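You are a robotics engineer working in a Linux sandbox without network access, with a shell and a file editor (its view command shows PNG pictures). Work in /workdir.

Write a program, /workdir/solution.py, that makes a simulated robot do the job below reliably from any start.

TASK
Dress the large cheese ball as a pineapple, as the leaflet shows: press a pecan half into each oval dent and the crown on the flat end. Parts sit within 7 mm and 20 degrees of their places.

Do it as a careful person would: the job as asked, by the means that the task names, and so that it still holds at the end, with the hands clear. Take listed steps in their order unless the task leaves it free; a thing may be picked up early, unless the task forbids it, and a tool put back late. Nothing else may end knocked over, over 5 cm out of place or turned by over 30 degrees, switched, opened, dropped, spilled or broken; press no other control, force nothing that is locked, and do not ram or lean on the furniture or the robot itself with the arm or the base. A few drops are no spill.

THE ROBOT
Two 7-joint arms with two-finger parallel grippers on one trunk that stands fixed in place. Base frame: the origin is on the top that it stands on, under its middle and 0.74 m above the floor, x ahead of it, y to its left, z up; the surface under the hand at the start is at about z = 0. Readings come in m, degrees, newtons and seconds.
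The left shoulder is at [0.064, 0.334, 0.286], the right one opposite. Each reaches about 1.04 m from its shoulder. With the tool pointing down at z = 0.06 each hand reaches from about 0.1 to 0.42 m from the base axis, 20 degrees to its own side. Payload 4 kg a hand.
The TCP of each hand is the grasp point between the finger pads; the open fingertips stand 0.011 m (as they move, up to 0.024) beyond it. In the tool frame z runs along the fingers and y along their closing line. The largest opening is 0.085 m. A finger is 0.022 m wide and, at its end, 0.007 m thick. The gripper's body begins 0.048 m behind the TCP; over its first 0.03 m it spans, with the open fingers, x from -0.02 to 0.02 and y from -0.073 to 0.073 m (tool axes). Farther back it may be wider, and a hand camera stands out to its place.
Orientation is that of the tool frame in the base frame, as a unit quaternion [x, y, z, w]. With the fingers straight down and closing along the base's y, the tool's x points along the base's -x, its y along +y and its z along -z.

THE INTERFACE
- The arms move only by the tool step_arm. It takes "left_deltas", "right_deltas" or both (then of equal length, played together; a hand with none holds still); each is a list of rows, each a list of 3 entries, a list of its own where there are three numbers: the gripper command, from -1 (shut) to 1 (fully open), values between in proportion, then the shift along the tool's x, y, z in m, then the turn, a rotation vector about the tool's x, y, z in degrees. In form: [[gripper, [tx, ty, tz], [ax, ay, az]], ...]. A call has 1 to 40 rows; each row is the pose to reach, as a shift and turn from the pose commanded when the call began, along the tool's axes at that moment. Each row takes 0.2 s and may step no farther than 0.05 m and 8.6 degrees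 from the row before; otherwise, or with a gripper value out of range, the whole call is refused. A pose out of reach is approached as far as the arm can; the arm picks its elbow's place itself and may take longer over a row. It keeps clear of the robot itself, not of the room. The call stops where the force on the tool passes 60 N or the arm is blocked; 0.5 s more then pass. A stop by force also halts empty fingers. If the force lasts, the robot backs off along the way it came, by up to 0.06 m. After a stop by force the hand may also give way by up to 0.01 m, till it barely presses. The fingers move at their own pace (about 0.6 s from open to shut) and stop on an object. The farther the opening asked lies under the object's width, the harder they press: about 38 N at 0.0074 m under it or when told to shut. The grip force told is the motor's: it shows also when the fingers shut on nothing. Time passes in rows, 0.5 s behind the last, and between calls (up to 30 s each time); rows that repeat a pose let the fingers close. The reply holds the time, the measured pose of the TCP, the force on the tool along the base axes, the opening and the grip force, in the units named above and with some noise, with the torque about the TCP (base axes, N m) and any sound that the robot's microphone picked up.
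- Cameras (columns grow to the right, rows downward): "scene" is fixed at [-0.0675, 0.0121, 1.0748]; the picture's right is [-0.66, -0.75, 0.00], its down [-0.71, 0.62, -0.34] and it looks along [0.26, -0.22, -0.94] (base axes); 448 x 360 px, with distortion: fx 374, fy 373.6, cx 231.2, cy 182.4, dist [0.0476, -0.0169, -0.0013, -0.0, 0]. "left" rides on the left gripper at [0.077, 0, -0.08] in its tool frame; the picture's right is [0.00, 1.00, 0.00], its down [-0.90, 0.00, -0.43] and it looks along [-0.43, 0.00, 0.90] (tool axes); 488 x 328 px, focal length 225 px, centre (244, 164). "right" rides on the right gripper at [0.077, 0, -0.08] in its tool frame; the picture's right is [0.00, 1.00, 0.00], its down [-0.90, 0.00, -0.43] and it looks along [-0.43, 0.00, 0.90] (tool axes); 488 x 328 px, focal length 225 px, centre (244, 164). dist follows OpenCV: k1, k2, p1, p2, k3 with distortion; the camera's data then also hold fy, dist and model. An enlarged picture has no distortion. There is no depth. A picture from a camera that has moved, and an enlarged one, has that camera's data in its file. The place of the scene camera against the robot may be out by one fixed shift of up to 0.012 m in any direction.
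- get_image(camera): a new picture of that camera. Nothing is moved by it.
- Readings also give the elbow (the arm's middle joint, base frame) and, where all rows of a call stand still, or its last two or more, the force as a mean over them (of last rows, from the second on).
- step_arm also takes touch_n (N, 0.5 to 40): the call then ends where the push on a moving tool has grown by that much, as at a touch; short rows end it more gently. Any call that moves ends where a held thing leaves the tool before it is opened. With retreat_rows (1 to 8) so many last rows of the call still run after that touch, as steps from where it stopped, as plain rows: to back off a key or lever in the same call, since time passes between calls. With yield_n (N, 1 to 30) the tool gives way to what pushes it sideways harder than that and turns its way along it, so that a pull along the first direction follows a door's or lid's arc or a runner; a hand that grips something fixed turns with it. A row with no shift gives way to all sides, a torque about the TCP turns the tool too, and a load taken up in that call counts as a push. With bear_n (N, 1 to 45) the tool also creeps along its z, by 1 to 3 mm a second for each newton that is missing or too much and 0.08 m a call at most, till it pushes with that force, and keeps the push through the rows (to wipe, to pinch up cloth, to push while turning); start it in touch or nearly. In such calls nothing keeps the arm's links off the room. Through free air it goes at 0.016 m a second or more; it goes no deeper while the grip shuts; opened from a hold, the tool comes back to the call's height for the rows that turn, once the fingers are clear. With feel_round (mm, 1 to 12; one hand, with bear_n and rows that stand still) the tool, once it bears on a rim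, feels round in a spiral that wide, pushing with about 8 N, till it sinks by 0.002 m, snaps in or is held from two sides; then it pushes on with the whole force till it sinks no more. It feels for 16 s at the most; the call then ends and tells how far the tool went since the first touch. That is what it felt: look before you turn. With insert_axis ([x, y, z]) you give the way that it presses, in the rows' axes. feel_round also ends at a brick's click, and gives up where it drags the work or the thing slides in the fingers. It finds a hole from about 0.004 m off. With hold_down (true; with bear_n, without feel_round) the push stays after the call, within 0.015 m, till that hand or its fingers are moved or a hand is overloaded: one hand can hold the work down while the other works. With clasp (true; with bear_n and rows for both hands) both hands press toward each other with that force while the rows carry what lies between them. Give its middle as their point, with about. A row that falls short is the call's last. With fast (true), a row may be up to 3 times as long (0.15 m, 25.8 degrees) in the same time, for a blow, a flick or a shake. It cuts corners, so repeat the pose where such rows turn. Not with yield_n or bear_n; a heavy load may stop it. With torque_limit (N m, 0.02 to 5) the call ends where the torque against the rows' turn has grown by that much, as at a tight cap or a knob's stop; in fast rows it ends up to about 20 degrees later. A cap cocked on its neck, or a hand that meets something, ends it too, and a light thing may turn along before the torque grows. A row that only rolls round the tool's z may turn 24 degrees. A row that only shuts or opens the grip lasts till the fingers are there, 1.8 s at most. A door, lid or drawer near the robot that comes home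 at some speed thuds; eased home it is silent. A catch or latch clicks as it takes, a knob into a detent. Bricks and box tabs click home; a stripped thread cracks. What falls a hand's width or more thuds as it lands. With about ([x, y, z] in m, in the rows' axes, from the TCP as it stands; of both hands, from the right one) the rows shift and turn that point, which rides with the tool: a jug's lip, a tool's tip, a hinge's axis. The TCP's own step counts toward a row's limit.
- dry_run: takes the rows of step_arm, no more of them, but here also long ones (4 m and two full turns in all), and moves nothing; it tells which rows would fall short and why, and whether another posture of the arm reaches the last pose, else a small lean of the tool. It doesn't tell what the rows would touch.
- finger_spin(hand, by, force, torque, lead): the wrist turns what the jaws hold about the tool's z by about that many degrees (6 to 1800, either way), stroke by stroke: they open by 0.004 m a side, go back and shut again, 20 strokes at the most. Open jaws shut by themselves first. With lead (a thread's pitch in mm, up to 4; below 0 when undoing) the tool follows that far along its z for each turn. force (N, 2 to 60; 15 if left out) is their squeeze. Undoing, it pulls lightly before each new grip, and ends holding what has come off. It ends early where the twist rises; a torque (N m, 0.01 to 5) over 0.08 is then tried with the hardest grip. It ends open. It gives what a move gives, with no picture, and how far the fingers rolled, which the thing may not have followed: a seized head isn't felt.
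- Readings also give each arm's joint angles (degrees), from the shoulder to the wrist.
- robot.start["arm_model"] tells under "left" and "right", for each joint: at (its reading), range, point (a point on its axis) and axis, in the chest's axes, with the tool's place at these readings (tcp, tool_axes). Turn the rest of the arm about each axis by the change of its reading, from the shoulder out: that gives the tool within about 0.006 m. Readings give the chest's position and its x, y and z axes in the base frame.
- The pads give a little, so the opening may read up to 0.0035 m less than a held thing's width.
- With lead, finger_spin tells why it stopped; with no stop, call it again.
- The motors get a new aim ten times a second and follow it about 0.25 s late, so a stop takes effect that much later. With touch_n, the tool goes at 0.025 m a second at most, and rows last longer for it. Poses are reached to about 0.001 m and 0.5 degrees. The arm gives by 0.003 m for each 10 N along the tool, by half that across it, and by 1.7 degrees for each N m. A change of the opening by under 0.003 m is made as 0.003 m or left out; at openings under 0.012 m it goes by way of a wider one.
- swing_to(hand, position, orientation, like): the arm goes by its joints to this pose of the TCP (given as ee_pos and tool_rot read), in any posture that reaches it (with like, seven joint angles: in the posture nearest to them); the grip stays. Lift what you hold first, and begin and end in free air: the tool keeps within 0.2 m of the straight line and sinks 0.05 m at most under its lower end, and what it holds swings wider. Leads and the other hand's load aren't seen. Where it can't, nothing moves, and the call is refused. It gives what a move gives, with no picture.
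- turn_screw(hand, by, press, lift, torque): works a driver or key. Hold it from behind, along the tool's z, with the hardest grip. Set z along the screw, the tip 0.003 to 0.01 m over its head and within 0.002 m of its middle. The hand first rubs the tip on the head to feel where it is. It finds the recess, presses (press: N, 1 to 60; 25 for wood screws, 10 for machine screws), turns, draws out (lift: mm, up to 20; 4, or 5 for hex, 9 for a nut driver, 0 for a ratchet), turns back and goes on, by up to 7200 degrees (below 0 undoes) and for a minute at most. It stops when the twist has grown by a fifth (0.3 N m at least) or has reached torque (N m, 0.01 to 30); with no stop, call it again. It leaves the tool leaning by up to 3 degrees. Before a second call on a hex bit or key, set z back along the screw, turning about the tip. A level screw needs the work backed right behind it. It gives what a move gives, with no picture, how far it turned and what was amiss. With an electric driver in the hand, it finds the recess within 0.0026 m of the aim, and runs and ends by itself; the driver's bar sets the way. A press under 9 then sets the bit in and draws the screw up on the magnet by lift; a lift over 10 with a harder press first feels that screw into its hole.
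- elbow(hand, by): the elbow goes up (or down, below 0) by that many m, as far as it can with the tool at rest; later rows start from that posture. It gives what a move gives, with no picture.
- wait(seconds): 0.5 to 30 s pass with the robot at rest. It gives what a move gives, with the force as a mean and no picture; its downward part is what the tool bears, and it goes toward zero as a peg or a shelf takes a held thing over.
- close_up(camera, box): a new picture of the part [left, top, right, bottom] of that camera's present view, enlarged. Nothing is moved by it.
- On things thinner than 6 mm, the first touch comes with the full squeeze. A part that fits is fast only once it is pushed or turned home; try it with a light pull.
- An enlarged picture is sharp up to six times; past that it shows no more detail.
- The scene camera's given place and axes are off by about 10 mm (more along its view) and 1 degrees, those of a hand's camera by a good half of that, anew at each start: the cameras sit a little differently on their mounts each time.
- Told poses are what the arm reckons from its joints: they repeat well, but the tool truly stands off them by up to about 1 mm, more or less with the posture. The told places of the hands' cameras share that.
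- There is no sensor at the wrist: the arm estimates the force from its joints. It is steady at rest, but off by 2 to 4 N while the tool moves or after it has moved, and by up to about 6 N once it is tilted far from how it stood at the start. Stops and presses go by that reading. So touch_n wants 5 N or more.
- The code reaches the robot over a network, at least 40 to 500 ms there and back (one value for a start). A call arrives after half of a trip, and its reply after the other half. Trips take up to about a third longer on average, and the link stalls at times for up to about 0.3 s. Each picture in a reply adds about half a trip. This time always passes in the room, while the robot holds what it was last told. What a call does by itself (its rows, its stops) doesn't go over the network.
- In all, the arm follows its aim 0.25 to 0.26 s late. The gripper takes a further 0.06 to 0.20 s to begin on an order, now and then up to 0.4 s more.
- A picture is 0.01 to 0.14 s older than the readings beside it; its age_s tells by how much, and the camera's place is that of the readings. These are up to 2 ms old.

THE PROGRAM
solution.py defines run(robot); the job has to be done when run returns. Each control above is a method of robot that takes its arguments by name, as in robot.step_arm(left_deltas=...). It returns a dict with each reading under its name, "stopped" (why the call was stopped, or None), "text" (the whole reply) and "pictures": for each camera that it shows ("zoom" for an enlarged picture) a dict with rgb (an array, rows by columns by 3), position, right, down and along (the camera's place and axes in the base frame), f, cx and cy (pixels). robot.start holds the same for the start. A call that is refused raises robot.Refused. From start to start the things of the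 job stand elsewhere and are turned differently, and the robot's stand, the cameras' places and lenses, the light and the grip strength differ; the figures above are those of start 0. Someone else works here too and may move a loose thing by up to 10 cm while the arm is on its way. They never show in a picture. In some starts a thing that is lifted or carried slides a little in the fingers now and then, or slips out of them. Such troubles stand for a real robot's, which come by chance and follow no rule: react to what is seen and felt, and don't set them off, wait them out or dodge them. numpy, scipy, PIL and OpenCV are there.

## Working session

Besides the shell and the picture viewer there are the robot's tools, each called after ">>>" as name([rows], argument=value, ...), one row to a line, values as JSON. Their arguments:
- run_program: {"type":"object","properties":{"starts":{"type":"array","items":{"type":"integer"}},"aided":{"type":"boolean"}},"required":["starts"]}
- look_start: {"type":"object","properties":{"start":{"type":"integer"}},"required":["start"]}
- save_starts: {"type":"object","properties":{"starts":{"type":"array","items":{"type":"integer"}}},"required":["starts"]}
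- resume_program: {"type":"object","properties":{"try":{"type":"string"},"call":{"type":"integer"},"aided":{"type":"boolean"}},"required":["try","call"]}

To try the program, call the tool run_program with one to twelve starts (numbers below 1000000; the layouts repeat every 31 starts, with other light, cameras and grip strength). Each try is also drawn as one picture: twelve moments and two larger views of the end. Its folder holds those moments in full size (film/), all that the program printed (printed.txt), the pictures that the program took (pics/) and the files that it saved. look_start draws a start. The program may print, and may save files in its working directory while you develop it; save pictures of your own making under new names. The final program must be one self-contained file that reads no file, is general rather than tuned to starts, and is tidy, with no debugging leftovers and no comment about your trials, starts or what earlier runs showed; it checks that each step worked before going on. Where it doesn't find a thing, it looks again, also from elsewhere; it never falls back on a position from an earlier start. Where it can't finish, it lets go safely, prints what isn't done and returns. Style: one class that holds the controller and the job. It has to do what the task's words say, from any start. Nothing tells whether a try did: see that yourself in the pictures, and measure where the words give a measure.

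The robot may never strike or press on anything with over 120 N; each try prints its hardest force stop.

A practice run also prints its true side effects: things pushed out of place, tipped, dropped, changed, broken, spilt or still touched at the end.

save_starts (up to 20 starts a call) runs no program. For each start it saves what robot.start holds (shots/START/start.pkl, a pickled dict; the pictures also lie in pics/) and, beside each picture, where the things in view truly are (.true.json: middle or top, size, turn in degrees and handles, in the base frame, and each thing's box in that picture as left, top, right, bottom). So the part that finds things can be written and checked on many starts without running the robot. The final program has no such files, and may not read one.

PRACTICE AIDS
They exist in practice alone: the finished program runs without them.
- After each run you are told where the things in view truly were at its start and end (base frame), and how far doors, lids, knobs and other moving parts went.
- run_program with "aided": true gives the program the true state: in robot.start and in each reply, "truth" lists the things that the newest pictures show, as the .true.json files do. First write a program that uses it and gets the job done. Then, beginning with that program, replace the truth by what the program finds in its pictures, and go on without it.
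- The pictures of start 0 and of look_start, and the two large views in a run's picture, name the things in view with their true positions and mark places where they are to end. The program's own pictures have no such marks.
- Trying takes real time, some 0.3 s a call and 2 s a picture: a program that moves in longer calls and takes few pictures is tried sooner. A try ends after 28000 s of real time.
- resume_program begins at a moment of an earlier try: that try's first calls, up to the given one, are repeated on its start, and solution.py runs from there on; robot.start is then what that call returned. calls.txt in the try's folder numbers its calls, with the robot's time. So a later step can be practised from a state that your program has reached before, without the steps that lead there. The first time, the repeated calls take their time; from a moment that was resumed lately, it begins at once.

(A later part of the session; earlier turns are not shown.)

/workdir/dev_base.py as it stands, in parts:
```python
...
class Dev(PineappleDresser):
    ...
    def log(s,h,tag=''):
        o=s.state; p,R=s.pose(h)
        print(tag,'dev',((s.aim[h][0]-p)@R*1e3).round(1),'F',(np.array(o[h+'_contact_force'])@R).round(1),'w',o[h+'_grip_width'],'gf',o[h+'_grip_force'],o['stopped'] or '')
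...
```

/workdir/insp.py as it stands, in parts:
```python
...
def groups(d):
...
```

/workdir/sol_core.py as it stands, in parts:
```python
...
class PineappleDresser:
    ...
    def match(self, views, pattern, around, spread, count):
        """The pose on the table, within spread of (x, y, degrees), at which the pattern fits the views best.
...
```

>>> run_program(starts=[31,32,33,34,35,36,37,38,39,40,41,42], aided=true)

```text
start 31: the program ran to its end; ended at 2554 s after 1532 calls; force stops 0; side effects: none; picture: runs/067_start31/film.png
truly, at the start (base frame, m): large cheese ball middle [0.361, -0.223, 0.029], turned -92.0 degrees; pecan half middle [0.399, -0.002, 0.005], turned -148.0 degrees; pecan half middle [0.337, -0.458, 0.013], turned 23.0 degrees; pecan half middle [0.371, 0.065, 0.009], turned -85.0 degrees; pecan half middle [0.448, 0.013, 0.005], turned 107.0 degrees; pecan half middle [0.503, -0.594, 0.005], turned -155.0 degrees; pecan half middle [0.415, 0.065, 0.005], turned 32.0 degrees; pecan half middle [0.504, -0.276, 0.005], turned -28.0 degrees; pecan half middle [0.359, 0.248, 0.005], turned 56.0 degrees; pecan half middle [0.5, -0.023, 0.005], turned 40.0 degrees; pecan half middle [0.188, -0.01, 0.005], turned 31.0 degrees; pecan half middle [0.37, -0.524, 0.013], turned -26.0 degrees; pineapple crown middle [0.498, -0.497, 0.05], turned 180.0 degrees; pecan board middle [0.287, 0.124, 0.004], turned -92.0 degrees; pecan board middle [0.344, -0.548, 0.004], turned -99.0 degrees; leaflet middle [0.636, -0.21, 0.133], turned -90.0 degrees
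truly, at the end (base frame, m): large cheese ball middle [0.359, -0.221, 0.029], turned -92.0 degrees; pecan half middle [0.386, -0.217, 0.056], turned 86.0 degrees; pecan half middle [0.333, -0.172, 0.057], turned 87.0 degrees; pecan half middle [0.39, -0.13, 0.05], turned 93.0 degrees; pecan half middle [0.335, -0.128, 0.05], turned -97.0 degrees; pecan half middle [0.388, -0.174, 0.057], turned 89.0 degrees; pecan half middle [0.308, -0.195, 0.046], turned -90.0 degrees; pecan half middle [0.359, -0.237, 0.056], turned -92.0 degrees; pecan half middle [0.413, -0.196, 0.045], turned 88.0 degrees; pecan half middle [0.36, -0.194, 0.061], turned 88.0 degrees; pecan half middle [0.309, -0.153, 0.043], turned -98.0 degrees; pecan half middle [0.332, -0.217, 0.056], turned -90.0 degrees; pecan half middle [0.415, -0.155, 0.042], turned -86.0 degrees; pecan half middle [0.362, -0.108, 0.047], turned -91.0 degrees; pecan half middle [0.361, -0.15, 0.059], turned 88.0 degrees; pineapple crown middle [0.358, -0.323, 0.052], turned -171.0 degrees
filled 14 crowned True t 2553.4 2/0 3/0 1/0 2/1 1/0 1/0 1/0 1/0 2/0 2/0 3/1 1/1 3/0 2/0 crown (array([-1.,  3., 49.]), 60)

start 32: the program ran to its end; ended at 2264 s after 1572 calls; force stops 0; side effects: none; picture: runs/067_start32/film.png
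truly, at the start (base frame, m): large cheese ball middle [0.375, -0.21, 0.029], turned -90.0 degrees; pecan half middle [0.158, -0.129, 0.005], turned 64.0 degrees; pecan half middle [0.495, 0.14, 0.005], turned 52.0 degrees; pecan half middle [0.572, -0.474, 0.005], turned -88.0 degrees; pecan half middle [0.213, -0.121, 0.005], turned -14.0 degrees; pecan half middle [0.309, -0.706, 0.005], turned -74.0 degrees; pecan half middle [0.261, 0.075, 0.013], turned 71.0 degrees; pecan half middle [0.188, -0.253, 0.005], turned -95.0 degrees; pecan half middle [0.322, 0.073, 0.013], turned 143.0 degrees; pecan half middle [0.178, -0.369, 0.005], turned 1.0 degrees; pecan half middle [0.499, -0.104, 0.005], turned 82.0 degrees; pecan half middle [0.468, -0.607, 0.005], turned -30.0 degrees; pecan half middle [0.428, 0.24, 0.005], turned -180.0 degrees; pecan half middle [0.356, -0.555, 0.013], turned -49.0 degrees; pineapple crown middle [0.473, -0.508, 0.05], turned -117.0 degrees; pecan board middle [0.34, -0.53, 0.004], turned -90.0 degrees
truly, at the end (base frame, m): large cheese ball middle [0.375, -0.21, 0.029], turned -90.0 degrees; pecan half middle [0.428, -0.183, 0.045], turned -91.0 degrees; pecan half middle [0.374, -0.14, 0.059], turned 90.0 degrees; pecan half middle [0.322, -0.143, 0.042], turned 84.0 degrees; pecan half middle [0.348, -0.163, 0.057], turned 89.0 degrees; pecan half middle [0.376, -0.227, 0.056], turned 90.0 degrees; pecan half middle [0.323, -0.185, 0.045], turned 91.0 degrees; pecan half middle [0.348, -0.206, 0.055], turned 93.0 degrees; pecan half middle [0.347, -0.12, 0.051], turned 85.0 degrees; pecan half middle [0.403, -0.206, 0.055], turned 88.0 degrees; pecan half middle [0.375, -0.184, 0.061], turned -90.0 degrees; pineapple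 crown middle [0.375, -0.313, 0.049], turned -87.0 degrees; pecan board middle [0.34, -0.53, 0.004], turned -90.0 degrees
filled 14 crowned True t 2263.7 1/0 2/0 1/0 2/1 1/0 0/0 1/0 1/1 1/0 1/0 3/0 2/0 3/0 2/0 crown (array([ 2., -0., 48.]), 60)

start 33: the program ran to its end; ended at 2691 s after 1491 calls; force stops 0; side effects: none; picture: runs/067_start33/film.png
truly, at the start (base frame, m): large cheese ball middle [0.41, -0.126, 0.029], turned -92.0 degrees; pecan half middle [0.139, -0.019, 0.005], turned 138.0 degrees; pecan half middle [0.372, -0.347, 0.013], turned -18.0 degrees; pecan half middle [0.236, -0.1, 0.005], turned -174.0 degrees; pecan half middle [0.252, -0.034, 0.005], turned -105.0 degrees; pecan half middle [0.208, 0.068, 0.005], turned -3.0 degrees; pecan half middle [0.188, -0.188, 0.005], turned -149.0 degrees; pecan half middle [0.312, -0.605, 0.005], turned -168.0 degrees; pecan half middle [0.441, 0.172, 0.005], turned -85.0 degrees; pecan half middle [0.402, -0.395, 0.013], turned 105.0 degrees; pecan half middle [0.489, 0.163, 0.005], turned 138.0 degrees; pecan half middle [0.173, -0.303, 0.005], turned 3.0 degrees; pecan half middle [0.373, 0.127, 0.005], turned 50.0 degrees; pineapple crown middle [0.616, -0.377, 0.05], turned 178.0 degrees; pecan board middle [0.343, -0.437, 0.004], turned -95.0 degrees; leaflet middle [0.631, -0.104, 0.133], turned -91.0 degrees
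truly, at the end (base frame, m): large cheese ball middle [0.411, -0.126, 0.029], turned -92.0 degrees; pecan half middle [0.259, -0.002, 0.005], turned 134.0 degrees; pecan half middle [0.464, -0.1, 0.046], turned 87.0 degrees; pecan half middle [0.387, -0.035, 0.051], turned 83.0 degrees; pecan half middle [0.441, -0.036, 0.051], turned -87.0 degrees; pecan half middle [0.41, -0.142, 0.056], turned -92.0 degrees; pecan half middle [0.437, -0.122, 0.056], turned -94.0 degrees; pecan half middle [0.36, -0.055, 0.041], turned 82.0 degrees; pecan half middle [0.415, -0.012, 0.047], turned -92.0 degrees; pecan half middle [0.414, -0.057, 0.059], turned -92.0 degrees; pecan half middle [0.384, -0.077, 0.057], turned -93.0 degrees; pecan half middle [0.412, -0.1, 0.061], turned 88.0 degrees; pecan half middle [0.359, -0.099, 0.045], turned -91.0 degrees; pecan half middle [0.384, -0.12, 0.056], turned -89.0 degrees; pecan half middle [0.44, -0.078, 0.057], turned -91.0 degrees; pineapple crown middle [0.406, -0.227, 0.052], turned 12.0 degrees
filled 13 crowned True t 2690.6 1/0 1/0 1/0 3/0 2/0 2/0 2/0 1/1 1/0 1/0 3/0 2/0 34/5 3/0 crown (array([-1., -1., 48.]), 60)

start 34: the program ran to its end; ended at 2485 s after 1648 calls; force stops 0; side effects: none; picture: runs/067_start34/film.png
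truly, at the start (base frame, m): large cheese ball middle [0.275, -0.21, 0.029], turned -90.0 degrees; pecan half middle [0.127, -0.085, 0.005], turned -48.0 degrees; pecan half middle [0.297, -0.562, 0.013], turned 124.0 degrees; pecan half middle [0.144, 0.249, 0.009], turned 103.0 degrees; pecan half middle [0.227, -0.501, 0.013], turned 154.0 degrees; pecan half middle [0.187, 0.232, 0.013], turned -48.0 degrees; pecan half middle [-0.001, -0.396, 0.005], turned -12.0 degrees; pecan half middle [0.419, 0.07, 0.005], turned -153.0 degrees; pecan half middle [0.119, -0.27, 0.005], turned -87.0 degrees; pecan half middle [0.161, 0.043, 0.009], turned 0.0 degrees; pecan half middle [0.315, 0.008, 0.005], turned -7.0 degrees; pecan half middle [0.405, -0.422, 0.005], turned 156.0 degrees; pecan half middle [0.47, 0.063, 0.005], turned 96.0 degrees; pecan half middle [0.41, -0.233, 0.005], turned 31.0 degrees; pineapple crown middle [0.498, -0.555, 0.05], turned -20.0 degrees; leaflet middle [0.544, -0.21, 0.133], turned -91.0 degrees
truly, at the end (base frame, m): large cheese ball middle [0.275, -0.209, 0.029], turned -90.0 degrees; pecan half middle [0.248, -0.162, 0.057], turned -91.0 degrees; pecan half middle [0.248, -0.118, 0.05], turned -95.0 degrees; pecan half middle [0.223, -0.184, 0.045], turned -88.0 degrees; pecan half middle [0.328, -0.139, 0.042], turned -84.0 degrees; pecan half middle [0.275, -0.182, 0.061], turned -90.0 degrees; pecan half middle [0.327, -0.182, 0.045], turned -91.0 degrees; pecan half middle [0.276, -0.097, 0.048], turned -89.0 degrees; pecan half middle [0.302, -0.119, 0.051], turned 95.0 degrees; pecan half middle [0.303, -0.205, 0.055], turned 88.0 degrees; pecan half middle [0.274, -0.139, 0.059], turned 90.0 degrees; pecan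 half middle [0.303, -0.162, 0.057], turned 92.0 degrees; pecan half middle [0.223, -0.139, 0.042], turned -96.0 degrees; pecan half middle [0.276, -0.226, 0.056], turned 90.0 degrees; pecan half middle [0.249, -0.205, 0.056], turned 92.0 degrees; pineapple crown middle [0.275, -0.312, 0.049], turned 165.0 degrees
filled 14 crowned True t 2484.8 2/0 2/0 1/0 1/1 1/1 0/0 1/0 1/0 1/0 1/0 2/0 2/1 3/0 2/0 crown (array([ 2., -0., 48.]), 60)

start 35: the program ran to its end; ended at 2964 s after 1807 calls; force stops 0; side effects: none; picture: runs/067_start35/film.png
truly, at the start (base frame, m): large cheese ball middle [0.342, -0.123, 0.029], turned -47.0 degrees; pecan half middle [0.225, 0.085, 0.005], turned 131.0 degrees; pecan half middle [0.713, -0.087, 0.005], turned 35.0 degrees; pecan half middle [0.096, 0.058, 0.013], turned -114.0 degrees; pecan half middle [0.504, -0.332, 0.013], turned 100.0 degrees; pecan half middle [0.195, 0.04, 0.005], turned -127.0 degrees; pecan half middle [0.565, -0.264, 0.013], turned -6.0 degrees; pecan half middle [0.165, 0.153, 0.013], turned -135.0 degrees; pecan half middle [0.45, -0.437, 0.005], turned -66.0 degrees; pecan half middle [0.006, 0.192, 0.01], turned -88.0 degrees; pecan half middle [0.589, -0.538, 0.005], turned -128.0 degrees; pecan half middle [0.054, 0.212, 0.013], turned 128.0 degrees; pecan half middle [0.309, -0.297, 0.005], turned -33.0 degrees; pecan half middle [0.407, 0.032, 0.005], turned -28.0 degrees; pecan half middle [0.565, -0.119, 0.005], turned -38.0 degrees; pineapple crown middle [0.682, -0.275, 0.05], turned -26.0 degrees
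truly, at the end (base frame, m): large cheese ball middle [0.34, -0.125, 0.029], turned -47.0 degrees; pecan half middle [0.286, -0.108, 0.057], turned 132.0 degrees; pecan half middle [0.331, -0.037, 0.041], turned -41.0 degrees; pecan half middle [0.255, -0.11, 0.043], turned 127.0 degrees; pecan half middle [0.36, -0.068, 0.045], turned -48.0 degrees; pecan half middle [0.357, -0.102, 0.056], turned -49.0 degrees; pecan half middle [0.327, -0.069, 0.057], turned -46.0 degrees; pecan half middle [0.322, -0.105, 0.061], turned 134.0 degrees; pecan half middle [0.352, -0.136, 0.056], turned -47.0 degrees; pecan half middle [0.317, -0.139, 0.056], turned 136.0 degrees; pecan half middle [0.292, -0.072, 0.059], turned -47.0 degrees; pecan half middle [0.262, -0.042, 0.048], turned 133.0 degrees; pecan half middle [0.284, -0.141, 0.046], turned 135.0 degrees; pecan half middle [0.298, -0.039, 0.05], turned -41.0 degrees; pecan half middle [0.258, -0.076, 0.051], turned 128.0 degrees; pineapple crown middle [0.411, -0.197, 0.052], turned -59.0 degrees
filled 14 crowned True t 2963.3 2/1 3/0 2/0 3/0 3/0 3/0 2/0 2/1 2/1 2/0 4/0 1/1 4/0 1/0 crown (array([-1.,  3., 48.]), 60)

start 36: the program ran to its end; ended at 1995 s after 1435 calls; force stops 0; side effects: none; picture: runs/067_start36/film.png
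truly, at the start (base frame, m): large cheese ball middle [0.191, 0.047, 0.029], turned -88.0 degrees; pecan half middle [0.397, 0.115, 0.005], turned 16.0 degrees; pecan half middle [0.275, -0.314, 0.013], turned 171.0 degrees; pecan half middle [0.317, 0.323, 0.013], turned -179.0 degrees; pecan half middle [0.315, -0.233, 0.009], turned 11.0 degrees; pecan half middle [0.27, 0.48, 0.013], turned 152.0 degrees; pecan half middle [0.374, -0.342, 0.005], turned 9.0 degrees; pecan half middle [0.398, 0.067, 0.005], turned -23.0 degrees; pecan half middle [0.357, -0.045, 0.005], turned -118.0 degrees; pecan half middle [0.233, 0.443, 0.013], turned 178.0 degrees; pecan half middle [0.395, -0.11, 0.005], turned 6.0 degrees; pecan half middle [0.348, 0.18, 0.005], turned -99.0 degrees; pecan half middle [0.174, -0.291, 0.013], turned 14.0 degrees; pecan half middle [0.315, 0.438, 0.013], turned 1.0 degrees; pecan half middle [0.382, -0.226, 0.005], turned 88.0 degrees; pineapple crown middle [0.265, -0.459, 0.05], turned 65.0 degrees
truly, at the end (base frame, m): large cheese ball middle [0.191, 0.048, 0.029], turned -88.0 degrees; pecan half middle [0.218, 0.053, 0.056], turned 89.0 degrees; pecan half middle [0.191, 0.032, 0.056], turned -89.0 degrees; pecan half middle [0.138, 0.072, 0.046], turned 93.0 degrees; pecan half middle [0.162, 0.094, 0.057], turned -89.0 degrees; pecan half middle [0.19, 0.074, 0.061], turned 92.0 degrees; pecan half middle [0.189, 0.118, 0.059], turned 92.0 degrees; pecan half middle [0.163, 0.051, 0.056], turned -86.0 degrees; pecan half middle [0.161, 0.14, 0.05], turned -93.0 degrees; pecan half middle [0.136, 0.115, 0.042], turned 86.0 degrees; pecan half middle [0.216, 0.096, 0.057], turned -87.0 degrees; pecan half middle [0.216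, 0.139, 0.05], turned -83.0 degrees; pecan half middle [0.241, 0.117, 0.042], turned 97.0 degrees; pecan half middle [0.243, 0.075, 0.045], turned -90.0 degrees; pecan half middle [0.187, 0.161, 0.048], turned 91.0 degrees; pineapple crown middle [0.197, -0.055, 0.05], turned 94.0 degrees
filled 14 crowned True t 1994.9 1/0 2/0 1/1 2/1 1/0 0/0 0/1 1/0 1/0 3/0 2/1 1/0 2/1 2/0 crown (array([ 1.,  2., 49.]), 60)

start 37: the program ran to its end; ended at 2418 s after 1602 calls; force stops 0; side effects: none; picture: runs/067_start37/film.png
truly, at the start (base frame, m): large cheese ball middle [0.364, -0.215, 0.029], turned -92.0 degrees; pecan half middle [0.123, -0.387, 0.005], turned 3.0 degrees; pecan half middle [0.433, 0.017, 0.005], turned -12.0 degrees; pecan half middle [0.466, -0.586, 0.005], turned 122.0 degrees; pecan half middle [0.508, 0.219, 0.005], turned -83.0 degrees; pecan half middle [0.487, -0.446, 0.005], turned -56.0 degrees; pecan half middle [0.209, 0.034, 0.013], turned -145.0 degrees; pecan half middle [0.497, -0.159, 0.005], turned -86.0 degrees; pecan half middle [0.3, 0.147, 0.013], turned -38.0 degrees; pecan half middle [0.441, -0.436, 0.005], turned 79.0 degrees; pecan half middle [0.502, 0.025, 0.005], turned -146.0 degrees; pecan half middle [0.344, -0.566, 0.013], turned -131.0 degrees; pecan half middle [0.485, 0.111, 0.005], turned 85.0 degrees; pecan half middle [0.182, -0.33, 0.005], turned -179.0 degrees; pineapple crown middle [0.567, -0.478, 0.05], turned 58.0 degrees; leaflet middle [0.646, -0.191, 0.133], turned -91.0 degrees
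truly, at the end (base frame, m): large cheese ball middle [0.363, -0.214, 0.029], turned -92.0 degrees; pecan half middle [0.365, -0.144, 0.059], turned 88.0 degrees; pecan half middle [0.313, -0.144, 0.042], turned -98.0 degrees; pecan half middle [0.311, -0.187, 0.045], turned -91.0 degrees; pecan half middle [0.391, -0.212, 0.055], turned 86.0 degrees; pecan half middle [0.363, -0.187, 0.061], turned -92.0 degrees; pecan half middle [0.339, -0.123, 0.051], turned 82.0 degrees; pecan half middle [0.392, -0.168, 0.057], turned -91.0 degrees; pecan half middle [0.418, -0.148, 0.042], turned -86.0 degrees; pecan half middle [0.367, -0.102, 0.048], turned -92.0 degrees; pecan half middle [0.417, -0.192, 0.045], turned 86.0 degrees; pecan half middle [0.337, -0.166, 0.057], turned -93.0 degrees; pecan half middle [0.394, -0.125, 0.051], turned -87.0 degrees; pecan half middle [0.362, -0.231, 0.056], turned 88.0 degrees; pecan half middle [0.336, -0.209, 0.056], turned -90.0 degrees; pineapple crown middle [0.36, -0.315, 0.052], turned -1.0 degrees
filled 14 crowned True t 2417.8 2/0 2/0 1/0 1/0 0/0 1/0 2/0 0/0 1/0 1/1 3/1 2/0 2/0 1/0 crown (array([-1.,  1., 48.]), 60)

start 38: the program ran to its end; ended at 3040 s after 1954 calls; force stops 0; side effects: none; picture: runs/067_start38/film.png
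truly, at the start (base frame, m): large cheese ball middle [0.349, -0.163, 0.029], turned -92.0 degrees; pecan half middle [0.276, 0.054, 0.005], turned -166.0 degrees; pecan half middle [0.305, -0.439, 0.013], turned 132.0 degrees; pecan half middle [0.216, 0.265, 0.011], turned 68.0 degrees; pecan half middle [0.115, -0.519, 0.005], turned 35.0 degrees; pecan half middle [0.375, 0.169, 0.005], turned -169.0 degrees; pecan half middle [0.202, -0.298, 0.005], turned -137.0 degrees; pecan half middle [0.122, -0.088, 0.005], turned 76.0 degrees; pecan half middle [0.224, -0.565, 0.013], turned -7.0 degrees; pecan half middle [0.436, 0.052, 0.005], turned 96.0 degrees; pecan half middle [0.342, -0.532, 0.013], turned -66.0 degrees; pecan half middle [0.229, 0.18, 0.013], turned 70.0 degrees; pecan half middle [0.243, -0.638, 0.005], turned 17.0 degrees; pecan half middle [0.271, 0.253, 0.013], turned 171.0 degrees; pecan half middle [0.426, -0.458, 0.005], turned 149.0 degrees; pineapple crown middle [0.446, -0.564, 0.05], turned -98.0 degrees
truly, at the end (base frame, m): large cheese ball middle [0.349, -0.163, 0.029], turned -92.0 degrees; pecan half middle [0.404, -0.096, 0.042], turned 94.0 degrees; pecan half middle [0.403, -0.139, 0.045], turned -94.0 degrees; pecan half middle [0.326, -0.068, 0.05], turned -97.0 degrees; pecan half middle [0.26, -0.152, 0.015], turned 71.0 degrees; pecan half middle [0.324, -0.115, 0.057], turned -93.0 degrees; pecan half middle [0.298, -0.133, 0.046], turned 89.0 degrees; pecan half middle [0.379, -0.073, 0.05], turned 93.0 degrees; pecan half middle [0.348, -0.179, 0.056], turned 88.0 degrees; pecan half middle [0.3, -0.093, 0.043], turned 82.0 degrees; pecan half middle [0.378, -0.116, 0.057], turned 89.0 degrees; pecan half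 middle [0.354, -0.05, 0.048], turned 88.0 degrees; pecan half middle [0.352, -0.093, 0.059], turned 88.0 degrees; pecan half middle [0.35, -0.136, 0.061], turned 88.0 degrees; pecan half middle [0.376, -0.159, 0.056], turned -94.0 degrees; pineapple crown middle [0.346, -0.264, 0.051], turned 146.0 degrees
filled 13 crowned True t 3039.4 2/0 2/0 1/0 2/0 1/0 1/0 1/0 33/2 1/0 5/0 2/1 3/0 2/0 0/0 crown (array([-1.,  1., 48.]), 60)

start 39: the program ran to its end; ended at 2609 s after 1646 calls; force stops 0; side effects: none; picture: runs/067_start39/film.png
truly, at the start (base frame, m): large cheese ball middle [0.342, -0.159, 0.029], turned -80.0 degrees; pecan half middle [0.297, 0.227, 0.013], turned 7.0 degrees; pecan half middle [0.456, -0.453, 0.005], turned 12.0 degrees; pecan half middle [0.484, 0.12, 0.005], turned -171.0 degrees; pecan half middle [0.384, 0.179, 0.005], turned -64.0 degrees; pecan half middle [0.272, -0.404, 0.013], turned 164.0 degrees; pecan half middle [0.364, 0.335, 0.005], turned -164.0 degrees; pecan half middle [0.527, 0.226, 0.005], turned -5.0 degrees; pecan half middle [0.446, -0.4, 0.005], turned 71.0 degrees; pecan half middle [0.149, -0.216, 0.005], turned -153.0 degrees; pecan half middle [0.183, -0.103, 0.005], turned 71.0 degrees; pineapple crown middle [0.383, -0.475, 0.05], turned -56.0 degrees; leaflet middle [0.598, -0.176, 0.133], turned -90.0 degrees; pecan board middle [0.235, -0.493, 0.004], turned -90.0 degrees
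truly, at the end (base frame, m): large cheese ball middle [0.342, -0.158, 0.029], turned -80.0 degrees; pecan half middle [0.345, -0.173, 0.056], turned -80.0 degrees; pecan half middle [0.3, -0.074, 0.051], turned -85.0 degrees; pecan half middle [0.369, -0.15, 0.055], turned 98.0 degrees; pecan half middle [0.278, -0.101, 0.042], turned -86.0 degrees; pecan half middle [0.307, -0.117, 0.057], turned -81.0 degrees; pecan half middle [0.287, -0.142, 0.046], turned 101.0 degrees; pecan half middle [0.337, -0.131, 0.061], turned -80.0 degrees; pecan half middle [0.361, -0.105, 0.057], turned -79.0 degrees; pecan half middle [0.33, -0.089, 0.059], turned -80.0 degrees; pecan half middle [0.39, -0.124, 0.045], turned 98.0 degrees; pecan half middle [0.314, -0.157, 0.056], turned -77.0 degrees; pecan half middle [0.382, -0.08, 0.042], turned 106.0 degrees; pecan half middle [0.354, -0.062, 0.05], turned 105.0 degrees; pecan half middle [0.322, -0.046, 0.047], turned 100.0 degrees; pineapple crown middle [0.361, -0.258, 0.05], turned 1.0 degrees
filled 14 crowned True t 2608.9 2/0 2/0 2/0 2/0 2/0 0/0 1/0 2/1 3/0 1/0 2/1 0/0 3/0 2/0 crown (array([ 1.,  1., 48.]), 60)

start 40: the program ran to its end; ended at 2758 s after 1438 calls; force stops 0; side effects: none; picture: runs/067_start40/film.png
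truly, at the start (base frame, m): large cheese ball middle [0.275, -0.21, 0.029], turned -90.0 degrees; pecan half middle [0.113, -0.148, 0.005], turned 123.0 degrees; pecan half middle [0.058, -0.533, 0.005], turned -80.0 degrees; pecan half middle [0.119, -0.202, 0.005], turned 125.0 degrees; pecan half middle [0.258, -0.618, 0.011], turned -137.0 degrees; pecan half middle [0.344, 0.048, 0.005], turned 76.0 degrees; pecan half middle [0.132, -0.577, 0.005], turned 143.0 degrees; pecan half middle [0.079, 0.191, 0.005], turned -92.0 degrees; pecan half middle [-0.02, -0.307, 0.005], turned -64.0 degrees; pecan half middle [0.051, -0.152, 0.005], turned 89.0 degrees; pecan half middle [0.289, -0.681, 0.005], turned 25.0 degrees; pecan half middle [0.249, 0.06, 0.013], turned -146.0 degrees; pecan half middle [0.047, -0.205, 0.005], turned 161.0 degrees; pecan half middle [0.462, 0.037, 0.005], turned 8.0 degrees; pecan half middle [0.184, -0.452, 0.013], turned 79.0 degrees; pineapple crown middle [0.391, -0.575, 0.05], turned 20.0 degrees
truly, at the end (base frame, m): large cheese ball middle [0.274, -0.208, 0.029], turned -90.0 degrees; pecan half middle [0.246, -0.163, 0.057], turned 89.0 degrees; pecan half middle [0.222, -0.142, 0.042], turned 84.0 degrees; pecan half middle [0.247, -0.205, 0.055], turned 92.0 degrees; pecan half middle [0.302, -0.119, 0.051], turned -85.0 degrees; pecan half middle [0.274, -0.225, 0.056], turned 90.0 degrees; pecan half middle [0.222, -0.184, 0.045], turned 91.0 degrees; pecan half middle [0.326, -0.185, 0.046], turned 88.0 degrees; pecan half middle [0.327, -0.14, 0.042], turned 96.0 degrees; pecan half middle [0.274, -0.097, 0.048], turned -91.0 degrees; pecan half middle [0.301, -0.205, 0.056], turned 88.0 degrees; pecan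 half middle [0.274, -0.139, 0.059], turned -90.0 degrees; pecan half middle [0.302, -0.161, 0.057], turned -89.0 degrees; pecan half middle [0.274, -0.181, 0.061], turned 90.0 degrees; pecan half middle [0.247, -0.119, 0.051], turned 85.0 degrees; pineapple crown middle [0.274, -0.31, 0.051], turned -52.0 degrees
filled 14 crowned True t 2757.5 2/0 1/0 0/0 1/1 1/0 2/0 1/0 1/0 1/0 1/0 3/1 2/0 2/0 2/0 crown (array([-0., -0., 48.]), 60)

start 41: the program ran to its end; ended at 2694 s after 1453 calls; force stops 0; side effects: none; picture: runs/067_start41/film.png
truly, at the start (base frame, m): large cheese ball middle [0.361, -0.084, 0.029], turned -46.0 degrees; pecan half middle [-0.093, 0.1, 0.005], turned -39.0 degrees; pecan half middle [0.708, -0.132, 0.005], turned 125.0 degrees; pecan half middle [0.284, -0.23, 0.005], turned -95.0 degrees; pecan half middle [0.321, -0.49, 0.005], turned 110.0 degrees; pecan half middle [0.277, 0.179, 0.005], turned -38.0 degrees; pecan half middle [0.37, -0.469, 0.005], turned 127.0 degrees; pecan half middle [0.13, -0.156, 0.005], turned 63.0 degrees; pecan half middle [0.612, -0.461, 0.009], turned 50.0 degrees; pecan half middle [0.082, -0.04, 0.005], turned 146.0 degrees; pecan half middle [0.731, -0.286, 0.005], turned -161.0 degrees; pecan half middle [0.05, 0.181, 0.013], turned 160.0 degrees; pecan half middle [0.594, -0.308, 0.013], turned -15.0 degrees; pecan half middle [0.15, 0.032, 0.013], turned -5.0 degrees; pecan half middle [0.236, -0.37, 0.005], turned -71.0 degrees; pineapple crown middle [0.617, -0.234, 0.05], turned -167.0 degrees
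truly, at the end (base frame, m): large cheese ball middle [0.361, -0.083, 0.029], turned -46.0 degrees; pecan half middle [0.305, -0.101, 0.045], turned -45.0 degrees; pecan half middle [0.381, -0.029, 0.045], turned 133.0 degrees; pecan half middle [0.317, 0.001, 0.051], turned -41.0 degrees; pecan half middle [0.313, -0.033, 0.059], turned -46.0 degrees; pecan half middle [0.348, -0.03, 0.057], turned -45.0 degrees; pecan half middle [0.373, -0.094, 0.056], turned 134.0 degrees; pecan half middle [0.376, -0.061, 0.056], turned 132.0 degrees; pecan half middle [0.339, -0.099, 0.056], turned 136.0 degrees; pecan half middle [0.351, 0.002, 0.043], turned -40.0 degrees; pecan half middle [0.279, -0.036, 0.051], turned -51.0 degrees; pecan half middle [0.343, -0.064, 0.061], turned 134.0 degrees; pecan half middle [0.283, -0.001, 0.048], turned 133.0 degrees; pecan half middle [0.31, -0.068, 0.058], turned 133.0 degrees; pecan half middle [0.274, -0.07, 0.042], turned -52.0 degrees; pineapple crown middle [0.43, -0.156, 0.052], turned -128.0 degrees
filled 14 crowned True t 2693.0 1/0 1/0 1/0 2/1 0/0 1/0 2/0 0/0 2/0 2/0 2/0 2/0 0/0 3/0 crown (array([-2., -1., 48.]), 60)

start 42: the program ran to its end; ended at 2608 s after 1645 calls; force stops 0; side effects: none; picture: runs/067_start42/film.png
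truly, at the start (base frame, m): large cheese ball middle [0.383, -0.127, 0.029], turned -90.0 degrees; pecan half middle [0.218, -0.129, 0.005], turned -164.0 degrees; pecan half middle [0.208, -0.21, 0.005], turned 5.0 degrees; pecan half middle [0.196, 0.012, 0.005], turned 155.0 degrees; pecan half middle [0.279, -0.506, 0.009], turned 179.0 degrees; pecan half middle [0.33, 0.183, 0.013], turned 165.0 degrees; pecan half middle [0.508, -0.397, 0.005], turned 84.0 degrees; pecan half middle [0.355, 0.388, 0.005], turned -66.0 degrees; pecan half middle [0.142, -0.028, 0.005], turned -149.0 degrees; pecan half middle [0.173, -0.457, 0.005], turned -59.0 degrees; pecan half middle [0.342, 0.231, 0.013], turned -134.0 degrees; pecan half middle [0.512, -0.34, 0.005], turned -101.0 degrees; pecan half middle [0.482, 0.172, 0.005], turned -146.0 degrees; pecan half middle [0.337, -0.463, 0.013], turned 4.0 degrees; pineapple crown middle [0.591, -0.397, 0.05], turned 101.0 degrees; leaflet middle [0.61, -0.087, 0.133], turned -92.0 degrees
truly, at the end (base frame, m): large cheese ball middle [0.382, -0.126, 0.029], turned -90.0 degrees; pecan half middle [0.41, -0.121, 0.056], turned -92.0 degrees; pecan half middle [0.355, -0.076, 0.057], turned 89.0 degrees; pecan half middle [0.41, -0.077, 0.057], turned -89.0 degrees; pecan half middle [0.33, -0.1, 0.046], turned 91.0 degrees; pecan half middle [0.383, -0.013, 0.048], turned -90.0 degrees; pecan half middle [0.435, -0.057, 0.042], turned -84.0 degrees; pecan half middle [0.383, -0.056, 0.059], turned -90.0 degrees; pecan half middle [0.33, -0.056, 0.042], turned 84.0 degrees; pecan half middle [0.356, -0.122, 0.056], turned -88.0 degrees; pecan half middle [0.357, -0.032, 0.05], turned 85.0 degrees; pecan half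 middle [0.382, -0.099, 0.061], turned -90.0 degrees; pecan half middle [0.435, -0.101, 0.045], turned -92.0 degrees; pecan half middle [0.382, -0.142, 0.056], turned 90.0 degrees; pecan half middle [0.41, -0.035, 0.05], turned 95.0 degrees; pineapple crown middle [0.383, -0.228, 0.05], turned 5.0 degrees
filled 14 crowned True t 2607.7 2/0 2/0 1/0 2/0 2/0 3/0 1/0 1/0 2/0 5/0 2/1 1/0 2/0 2/0 crown (array([ 1.,  1., 48.]), 60)
```

```bash
cd /workdir; cp -r src src_067; cat > tl2.py <<'EOF'
import glob,re,sys
for f in sorted(x for r in sys.argv[1:] for x in glob.glob('runs/%s*/log.txt'%r)):
    out=[]; last=None; mode=None; cur=None
    for l in open(f):
        m=re.match(r'\[(\d+) .*=== (\w+) ?(\d*)',l)
        if m:
            t,k,i=m.groups(); cur=i
            if k=='dent':
                if mode!='dent': out.append('@%s'%t)
                if last!=('dent',i): out.append('d'+i)
                else: out[-1]+='.'
            elif k!=mode: out.append('@%s %s'%(t,k.upper()))
            mode=k; last=(k,i)
        if 'lay_in' in l and ' True' not in l: out[-1]+='x'
        if 'DRAG' in l: out[-1]+='D'
        if 'SHIFT' in l: out[-1]+='S'
        if 'thud' in l: out[-1]+='T'
        if 'Traceback' in l: out.append('TRACEBACK')
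        if l.startswith('Setback'):
            w=l[9:].strip()
            out[-1]+='(-%s)'%cur if 'left its place' in w else '(%s)'%'_'.join(w.replace('the ','').split()[:4])[:22]
    s=' '.join(out); s=re.sub(r'(?<= )d\d+ (?=d)','',s)
    print(f.split('/')[1][9:],s)
EOF
python3 tl2.py 067
```

```text
31 @61 d1. d2.. d3. d5(it_slipped_out_of).(it_slipped_out_of).. d9x d10. d11.x d12. d13. @1531 FIRM @1948 CROWNS @2089 FIRM @2496 CROWN @2530 LOOK_OVER
32 @54 d3x(no_pecan_shows_between).(fingers_met_something.).. d11..... d12x d13 @1235 FIRM(-2)(-7) @1570 d7. @1756 CROWN @1849 FIRM @2207 CROWN @2247 LOOK_OVER
33 @66 d0. d2.. d4. d6. d11. d12.(it_slipped_out_of). d13x(it_slipped_out_of). @1566 FIRM(-6)(-12) @1955 d6(its_shape_is_not). d12...(it_slipped_out_of) @2213 CROWN(it_is_not_where) @2310 FIRM
34 @55 d0x(right_hand_did_not). d1. d4. d7......(fingers_closed_on_noth)..x d8. d9x d10. d11.x d12. d13xx @1611 FIRM @1966 CROWN @2069 FIRM @2423 CROWN @2467 LOOK_OVER
35 @92 d3. d4. d9(it_slipped_out_of)... d12.x d13.x @1567 FIRM @1921 CROWN @2036 FIRM(-13) @2403 d13.. @2572 CROWN @2600 FIRM
36 @47 d3. d4. d9x d11.x d12. d13. @1122 FIRM(-10) @1432 d10.. @1576 CROWN @1643 FIRM @1957 CROWN @1977 LOOK_OVER
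37 @56 d9. d11..... d13.x @1232 FIRM(-6)(-7) @1598 d7. @1779 CROWN(right_hand_did_not)S @1994 FIRM @2365 CROWN @2402 LOOK_OVER
38 @52 d0. d1. d9.xxx(pecan_does_not_stick.).x d12. d13.. @1376 FIRM(-4)(-7) @1748 d4. d7. @1977 CROWN @2073 FIRM @2457 CROWN @2495 LOOK_OVER @2507 FIRM(-7) @2535 d7. @2632 CROWN @2663 FIRM(-7)
39 @57 d5.. d8x d11.x d12xx d13. @1367 FIRM @1754 CROWN(it_slipped_out_of)S @1957 FIRM @2344 CROWN @2374 LOOK_OVER @2386 FIRM @2413 CROWN @2436 LOOK_OVER @2449 FIRM @2477 CROWN @2500 LOOK_OVER @2512 FIRM @2540 CROWN @2563 LOOK_OVER @2575 FIRM
40 @68 d2. d5. d8... d9. d11. d12. d13. @1716 FIRM @2186 CROWN @2287 FIRM
41 @75 d1.(it_slipped_out_of). d4. d5. d7(it_slipped_out_of). d10T(it_slipped_out_of). d12. d13.x @1678 FIRM @2103 CROWN @2225 FIRM
42 @59 d0(fingers_closed_on_noth). d4. d8.. d9x(pecan_is_not_home).. d11x d12.. d13.. @1528 FIRM(-7)(-9) @1881 d7. d9.x @2105 CROWN @2183 FIRM @2558 CROWN @2587 LOOK_OVER
```

```bash
cd /workdir; grep -E "   in 7 |lay_in 7|=== (crown|look_over)|left its" runs/067_start38/log.txt | cut -c1-140; grep -B2 "   in 7 " runs/067_start38/log.txt | grep press | cut -c1-140; echo; for s in 32 33 35 36 37 38 42; do grep -B1 "left its" runs/067_start$s/log.txt | grep "  in " | sed "s/^/$s /" | cut -c1-140; done; grep -A7 "=== look_over" runs/067_start39/log.txt | head -0; grep -E "   in .* False" runs/067_start39/log.txt | cut -c1-140
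```

```text
[642 c409 p92]    lay_in 7 True [ 2.2 -0.4] [ 2.3 -0.5] w 0.0208
[646 c413 p93]    in 7 True err [ 1.3 -0.3  0. ] yaw -1 mis 0.17 gr 1.000 TRUE err [-0. -1.  1.] yaw -0 tilt -1
[668 c428 p94]    in 7 True err [ 1.2 -0.3  0. ] yaw -1 mis 0.17 gr 1.000 TRUE err [-0. -1.  1.] yaw -0 tilt -1
Setback: a pecan has left its place.
[1557 c1004 p211]    in 7 False  TRUE err [22. 27. -5.] yaw -1 tilt -6
Setback: a pecan has left its place.
[1952 c1245 p259]    lay_in 7 True [ 0.8 -0.2] [ 0.8 -0.4] w 0.0208
[1957 c1249 p260]    in 7 True err [-0.6 -0.3  0. ] yaw -0 mis 0.16 gr 1.000 TRUE err [-0.  0.  0.] yaw -0 tilt -1
[1977 c1263 p261]    in 7 True err [-0.4 -0.3  0. ] yaw -0 mis 0.16 gr 1.000 TRUE err [-0.  0.  0.] yaw -0 tilt -1
[1977 c1263 p261] === crown 0
[2042 c1300 p266] === crown 1
[2254 c1440 p299]    in 7 True err [-0.6 -0.8 -0. ] yaw -1 mis 0.17 gr 1.000 TRUE err [-1.  0.  0.] yaw -0 tilt -1
[2274 c1453 p300]    in 7 True err [-0.4 -0.8 -0. ] yaw -1 mis 0.16 gr 1.000 TRUE err [-1.  0.  0.] yaw -0 tilt -1
[2457 c1568 p318] === crown 0
[2495 c1588 p328] === look_over
[2507 c1605 p342]    in 7 False err [ 3.1 -8.1  0. ] yaw 1 mis 0.16 gr 1.000 TRUE err [ 2. -7. -0.] yaw -0 tilt -1
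[2523 c1614 p347]    in 7 False err [ 2.6 -7.9  0. ] yaw -1 mis 0.19 gr 1.000 TRUE err [ 2. -7. -0.] yaw -0 tilt -1
Setback: a pecan has left its place.
[2608 c1670 p364]    lay_in 7 True [ 0.8 -0.8] [ 0.8 -0.6] w 0.0204
[2612 c1674 p365]    in 7 True err [-0.1 -0.9  0. ] yaw -1 mis 0.16 gr 1.000 TRUE err [-1.  0.  0.] yaw -0 tilt -1
[2632 c1688 p366]    in 7 True err [-0.2 -0.9 -0. ] yaw -1 mis 0.15 gr 1.000 TRUE err [-1.  0.  0.] yaw -0 tilt -1
[2632 c1688 p366] === crown 0
[2836 c1827 p399]    in 7 False err [ 3.2 -9.3  0. ] yaw -1 mis 0.18 gr 1.000 TRUE err [ 2. -8. -0.] yaw -0 tilt -1
Setback: a pecan has left its place.
[639 c406 p90]    press left -0.3 lean 0 F0 0.9 2.5:0.1 1.4:-0.2 -0.0:-0.3 0.2:-0.3 -0.4:1.0 -0.3:1.6 -0.3:3.4
[663 c424 p93]    press left 0.4 lean 0 F0 0.2 1.7:0.0 0.5:0.6 0.6:0.6 0.5:3.0 0.5:4.2 0.4:4.3 0.4:6.3
[1949 c1242 p257]    press left 0.1 lean 0 F0 0.8 4.0:0.0 2.9:0.9 1.7:1.6 0.7:0.9 0.7:1.0 0.0:1.2 0.1:4.1
[1973 c1259 p260]    press left 0.3 lean 0 F0 0.2 2.7:-0.2 1.3:-0.1 1.3:0.1 0.6:-0.0 0.5:2.3 0.4:2.8 0.3:4.5
[2270 c1449 p299]    press left 0.4 lean 0 F0 -0.4 4.1:-0.1 1.7:0.5 1.8:0.5 0.9:0.8 0.4:3.0 0.5:3.5 0.4:5.7
[2605 c1667 p362]    press left -0.2 lean 0 F0 0.2 3.5:-0.0 2.5:-0.3 1.4:0.7 0.4:0.7 0.5:0.7 -0.2:2.1 -0.2:5.0
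[2628 c1684 p365]    press left 0.4 lean 0 F0 -0.6 2.2:-0.7 1.2:-0.5 1.3:-0.6 0.5:1.1 0.5:2.3 0.4:3.9 0.4:4.8

32 [1281 c886 p199]    in 2 False err [7.1 0.  0. ] yaw -0 mis 0.15 gr 1.000 TRUE err [ 6. -0. -1.] yaw -1 tilt 1
32 [1389 c968 p219]    in 7 False  TRUE err [-19. -28.  -5.] yaw -1 tilt 16
33 [1739 c957 p216]    in 6 False err [3.1 7.8 0. ] yaw -3 mis 0.19 gr 1.000 TRUE err [ 1.  5. -0.] yaw -1 tilt -1
33 [1910 c1056 p239]    in 12 False  TRUE err [-24. -24.  -5.] yaw -1 tilt -16
35 [2390 c1442 p282]    in 13 False  TRUE err [-24.  24.  -5.] yaw 1 tilt -16
36 [1348 c959 p194]    in 10 False  TRUE err [ 21. -25.  -6.] yaw -2 tilt -18
37 [1384 c928 p192]    in 6 False  TRUE err [ 5. 12.  0.] yaw 1 tilt -1
37 [1419 c947 p200]    in 7 False  TRUE err [22. 26. -5.] yaw -2 tilt -6
38 [1484 c954 p197]    in 4 False err [-2.8  6.9 -0. ] yaw 15 mis 0.18 gr 1.000 TRUE err [-2.  7. -0.] yaw 13 tilt -1
38 [1557 c1004 p211]    in 7 False  TRUE err [22. 27. -5.] yaw -1 tilt -6
38 [2523 c1614 p347]    in 7 False err [ 2.6 -7.9  0. ] yaw -1 mis 0.19 gr 1.000 TRUE err [ 2. -7. -0.] yaw -0 tilt -1
38 [2836 c1827 p399]    in 7 False err [ 3.2 -9.3  0. ] yaw -1 mis 0.18 gr 1.000 TRUE err [ 2. -8. -0.] yaw -0 tilt -1
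42 [1705 c1059 p222]    in 7 False  TRUE err [21. 25. -5.] yaw -2 tilt -7
42 [1753 c1089 p233]    in 9 False  TRUE err [ 20. -26.  -5.] yaw -1 tilt 14
[2386 c1467 p311]    in 13 False err [ 2.1 -5.4  0. ] yaw 0 mis 0.18 gr 1.000 TRUE err [ 1. -2.  0.] yaw 0 tilt -1
[2449 c1520 p341]    in 13 False err [ 3.  -5.1  0. ] yaw -1 mis 0.24 gr 1.000 TRUE err [ 1. -2.  0.] yaw 0 tilt -1
[2512 c1573 p371]    in 13 False err [ 2.7 -5.2  0. ] yaw -1 mis 0.25 gr 1.000 TRUE err [ 1. -2.  0.] yaw 0 tilt -1
[2575 c1627 p401]    in 13 False err [ 3.  -4.8  0. ] yaw -1 mis 0.24 gr 1.000 TRUE err [ 1. -2.  0.] yaw 0 tilt -1
```

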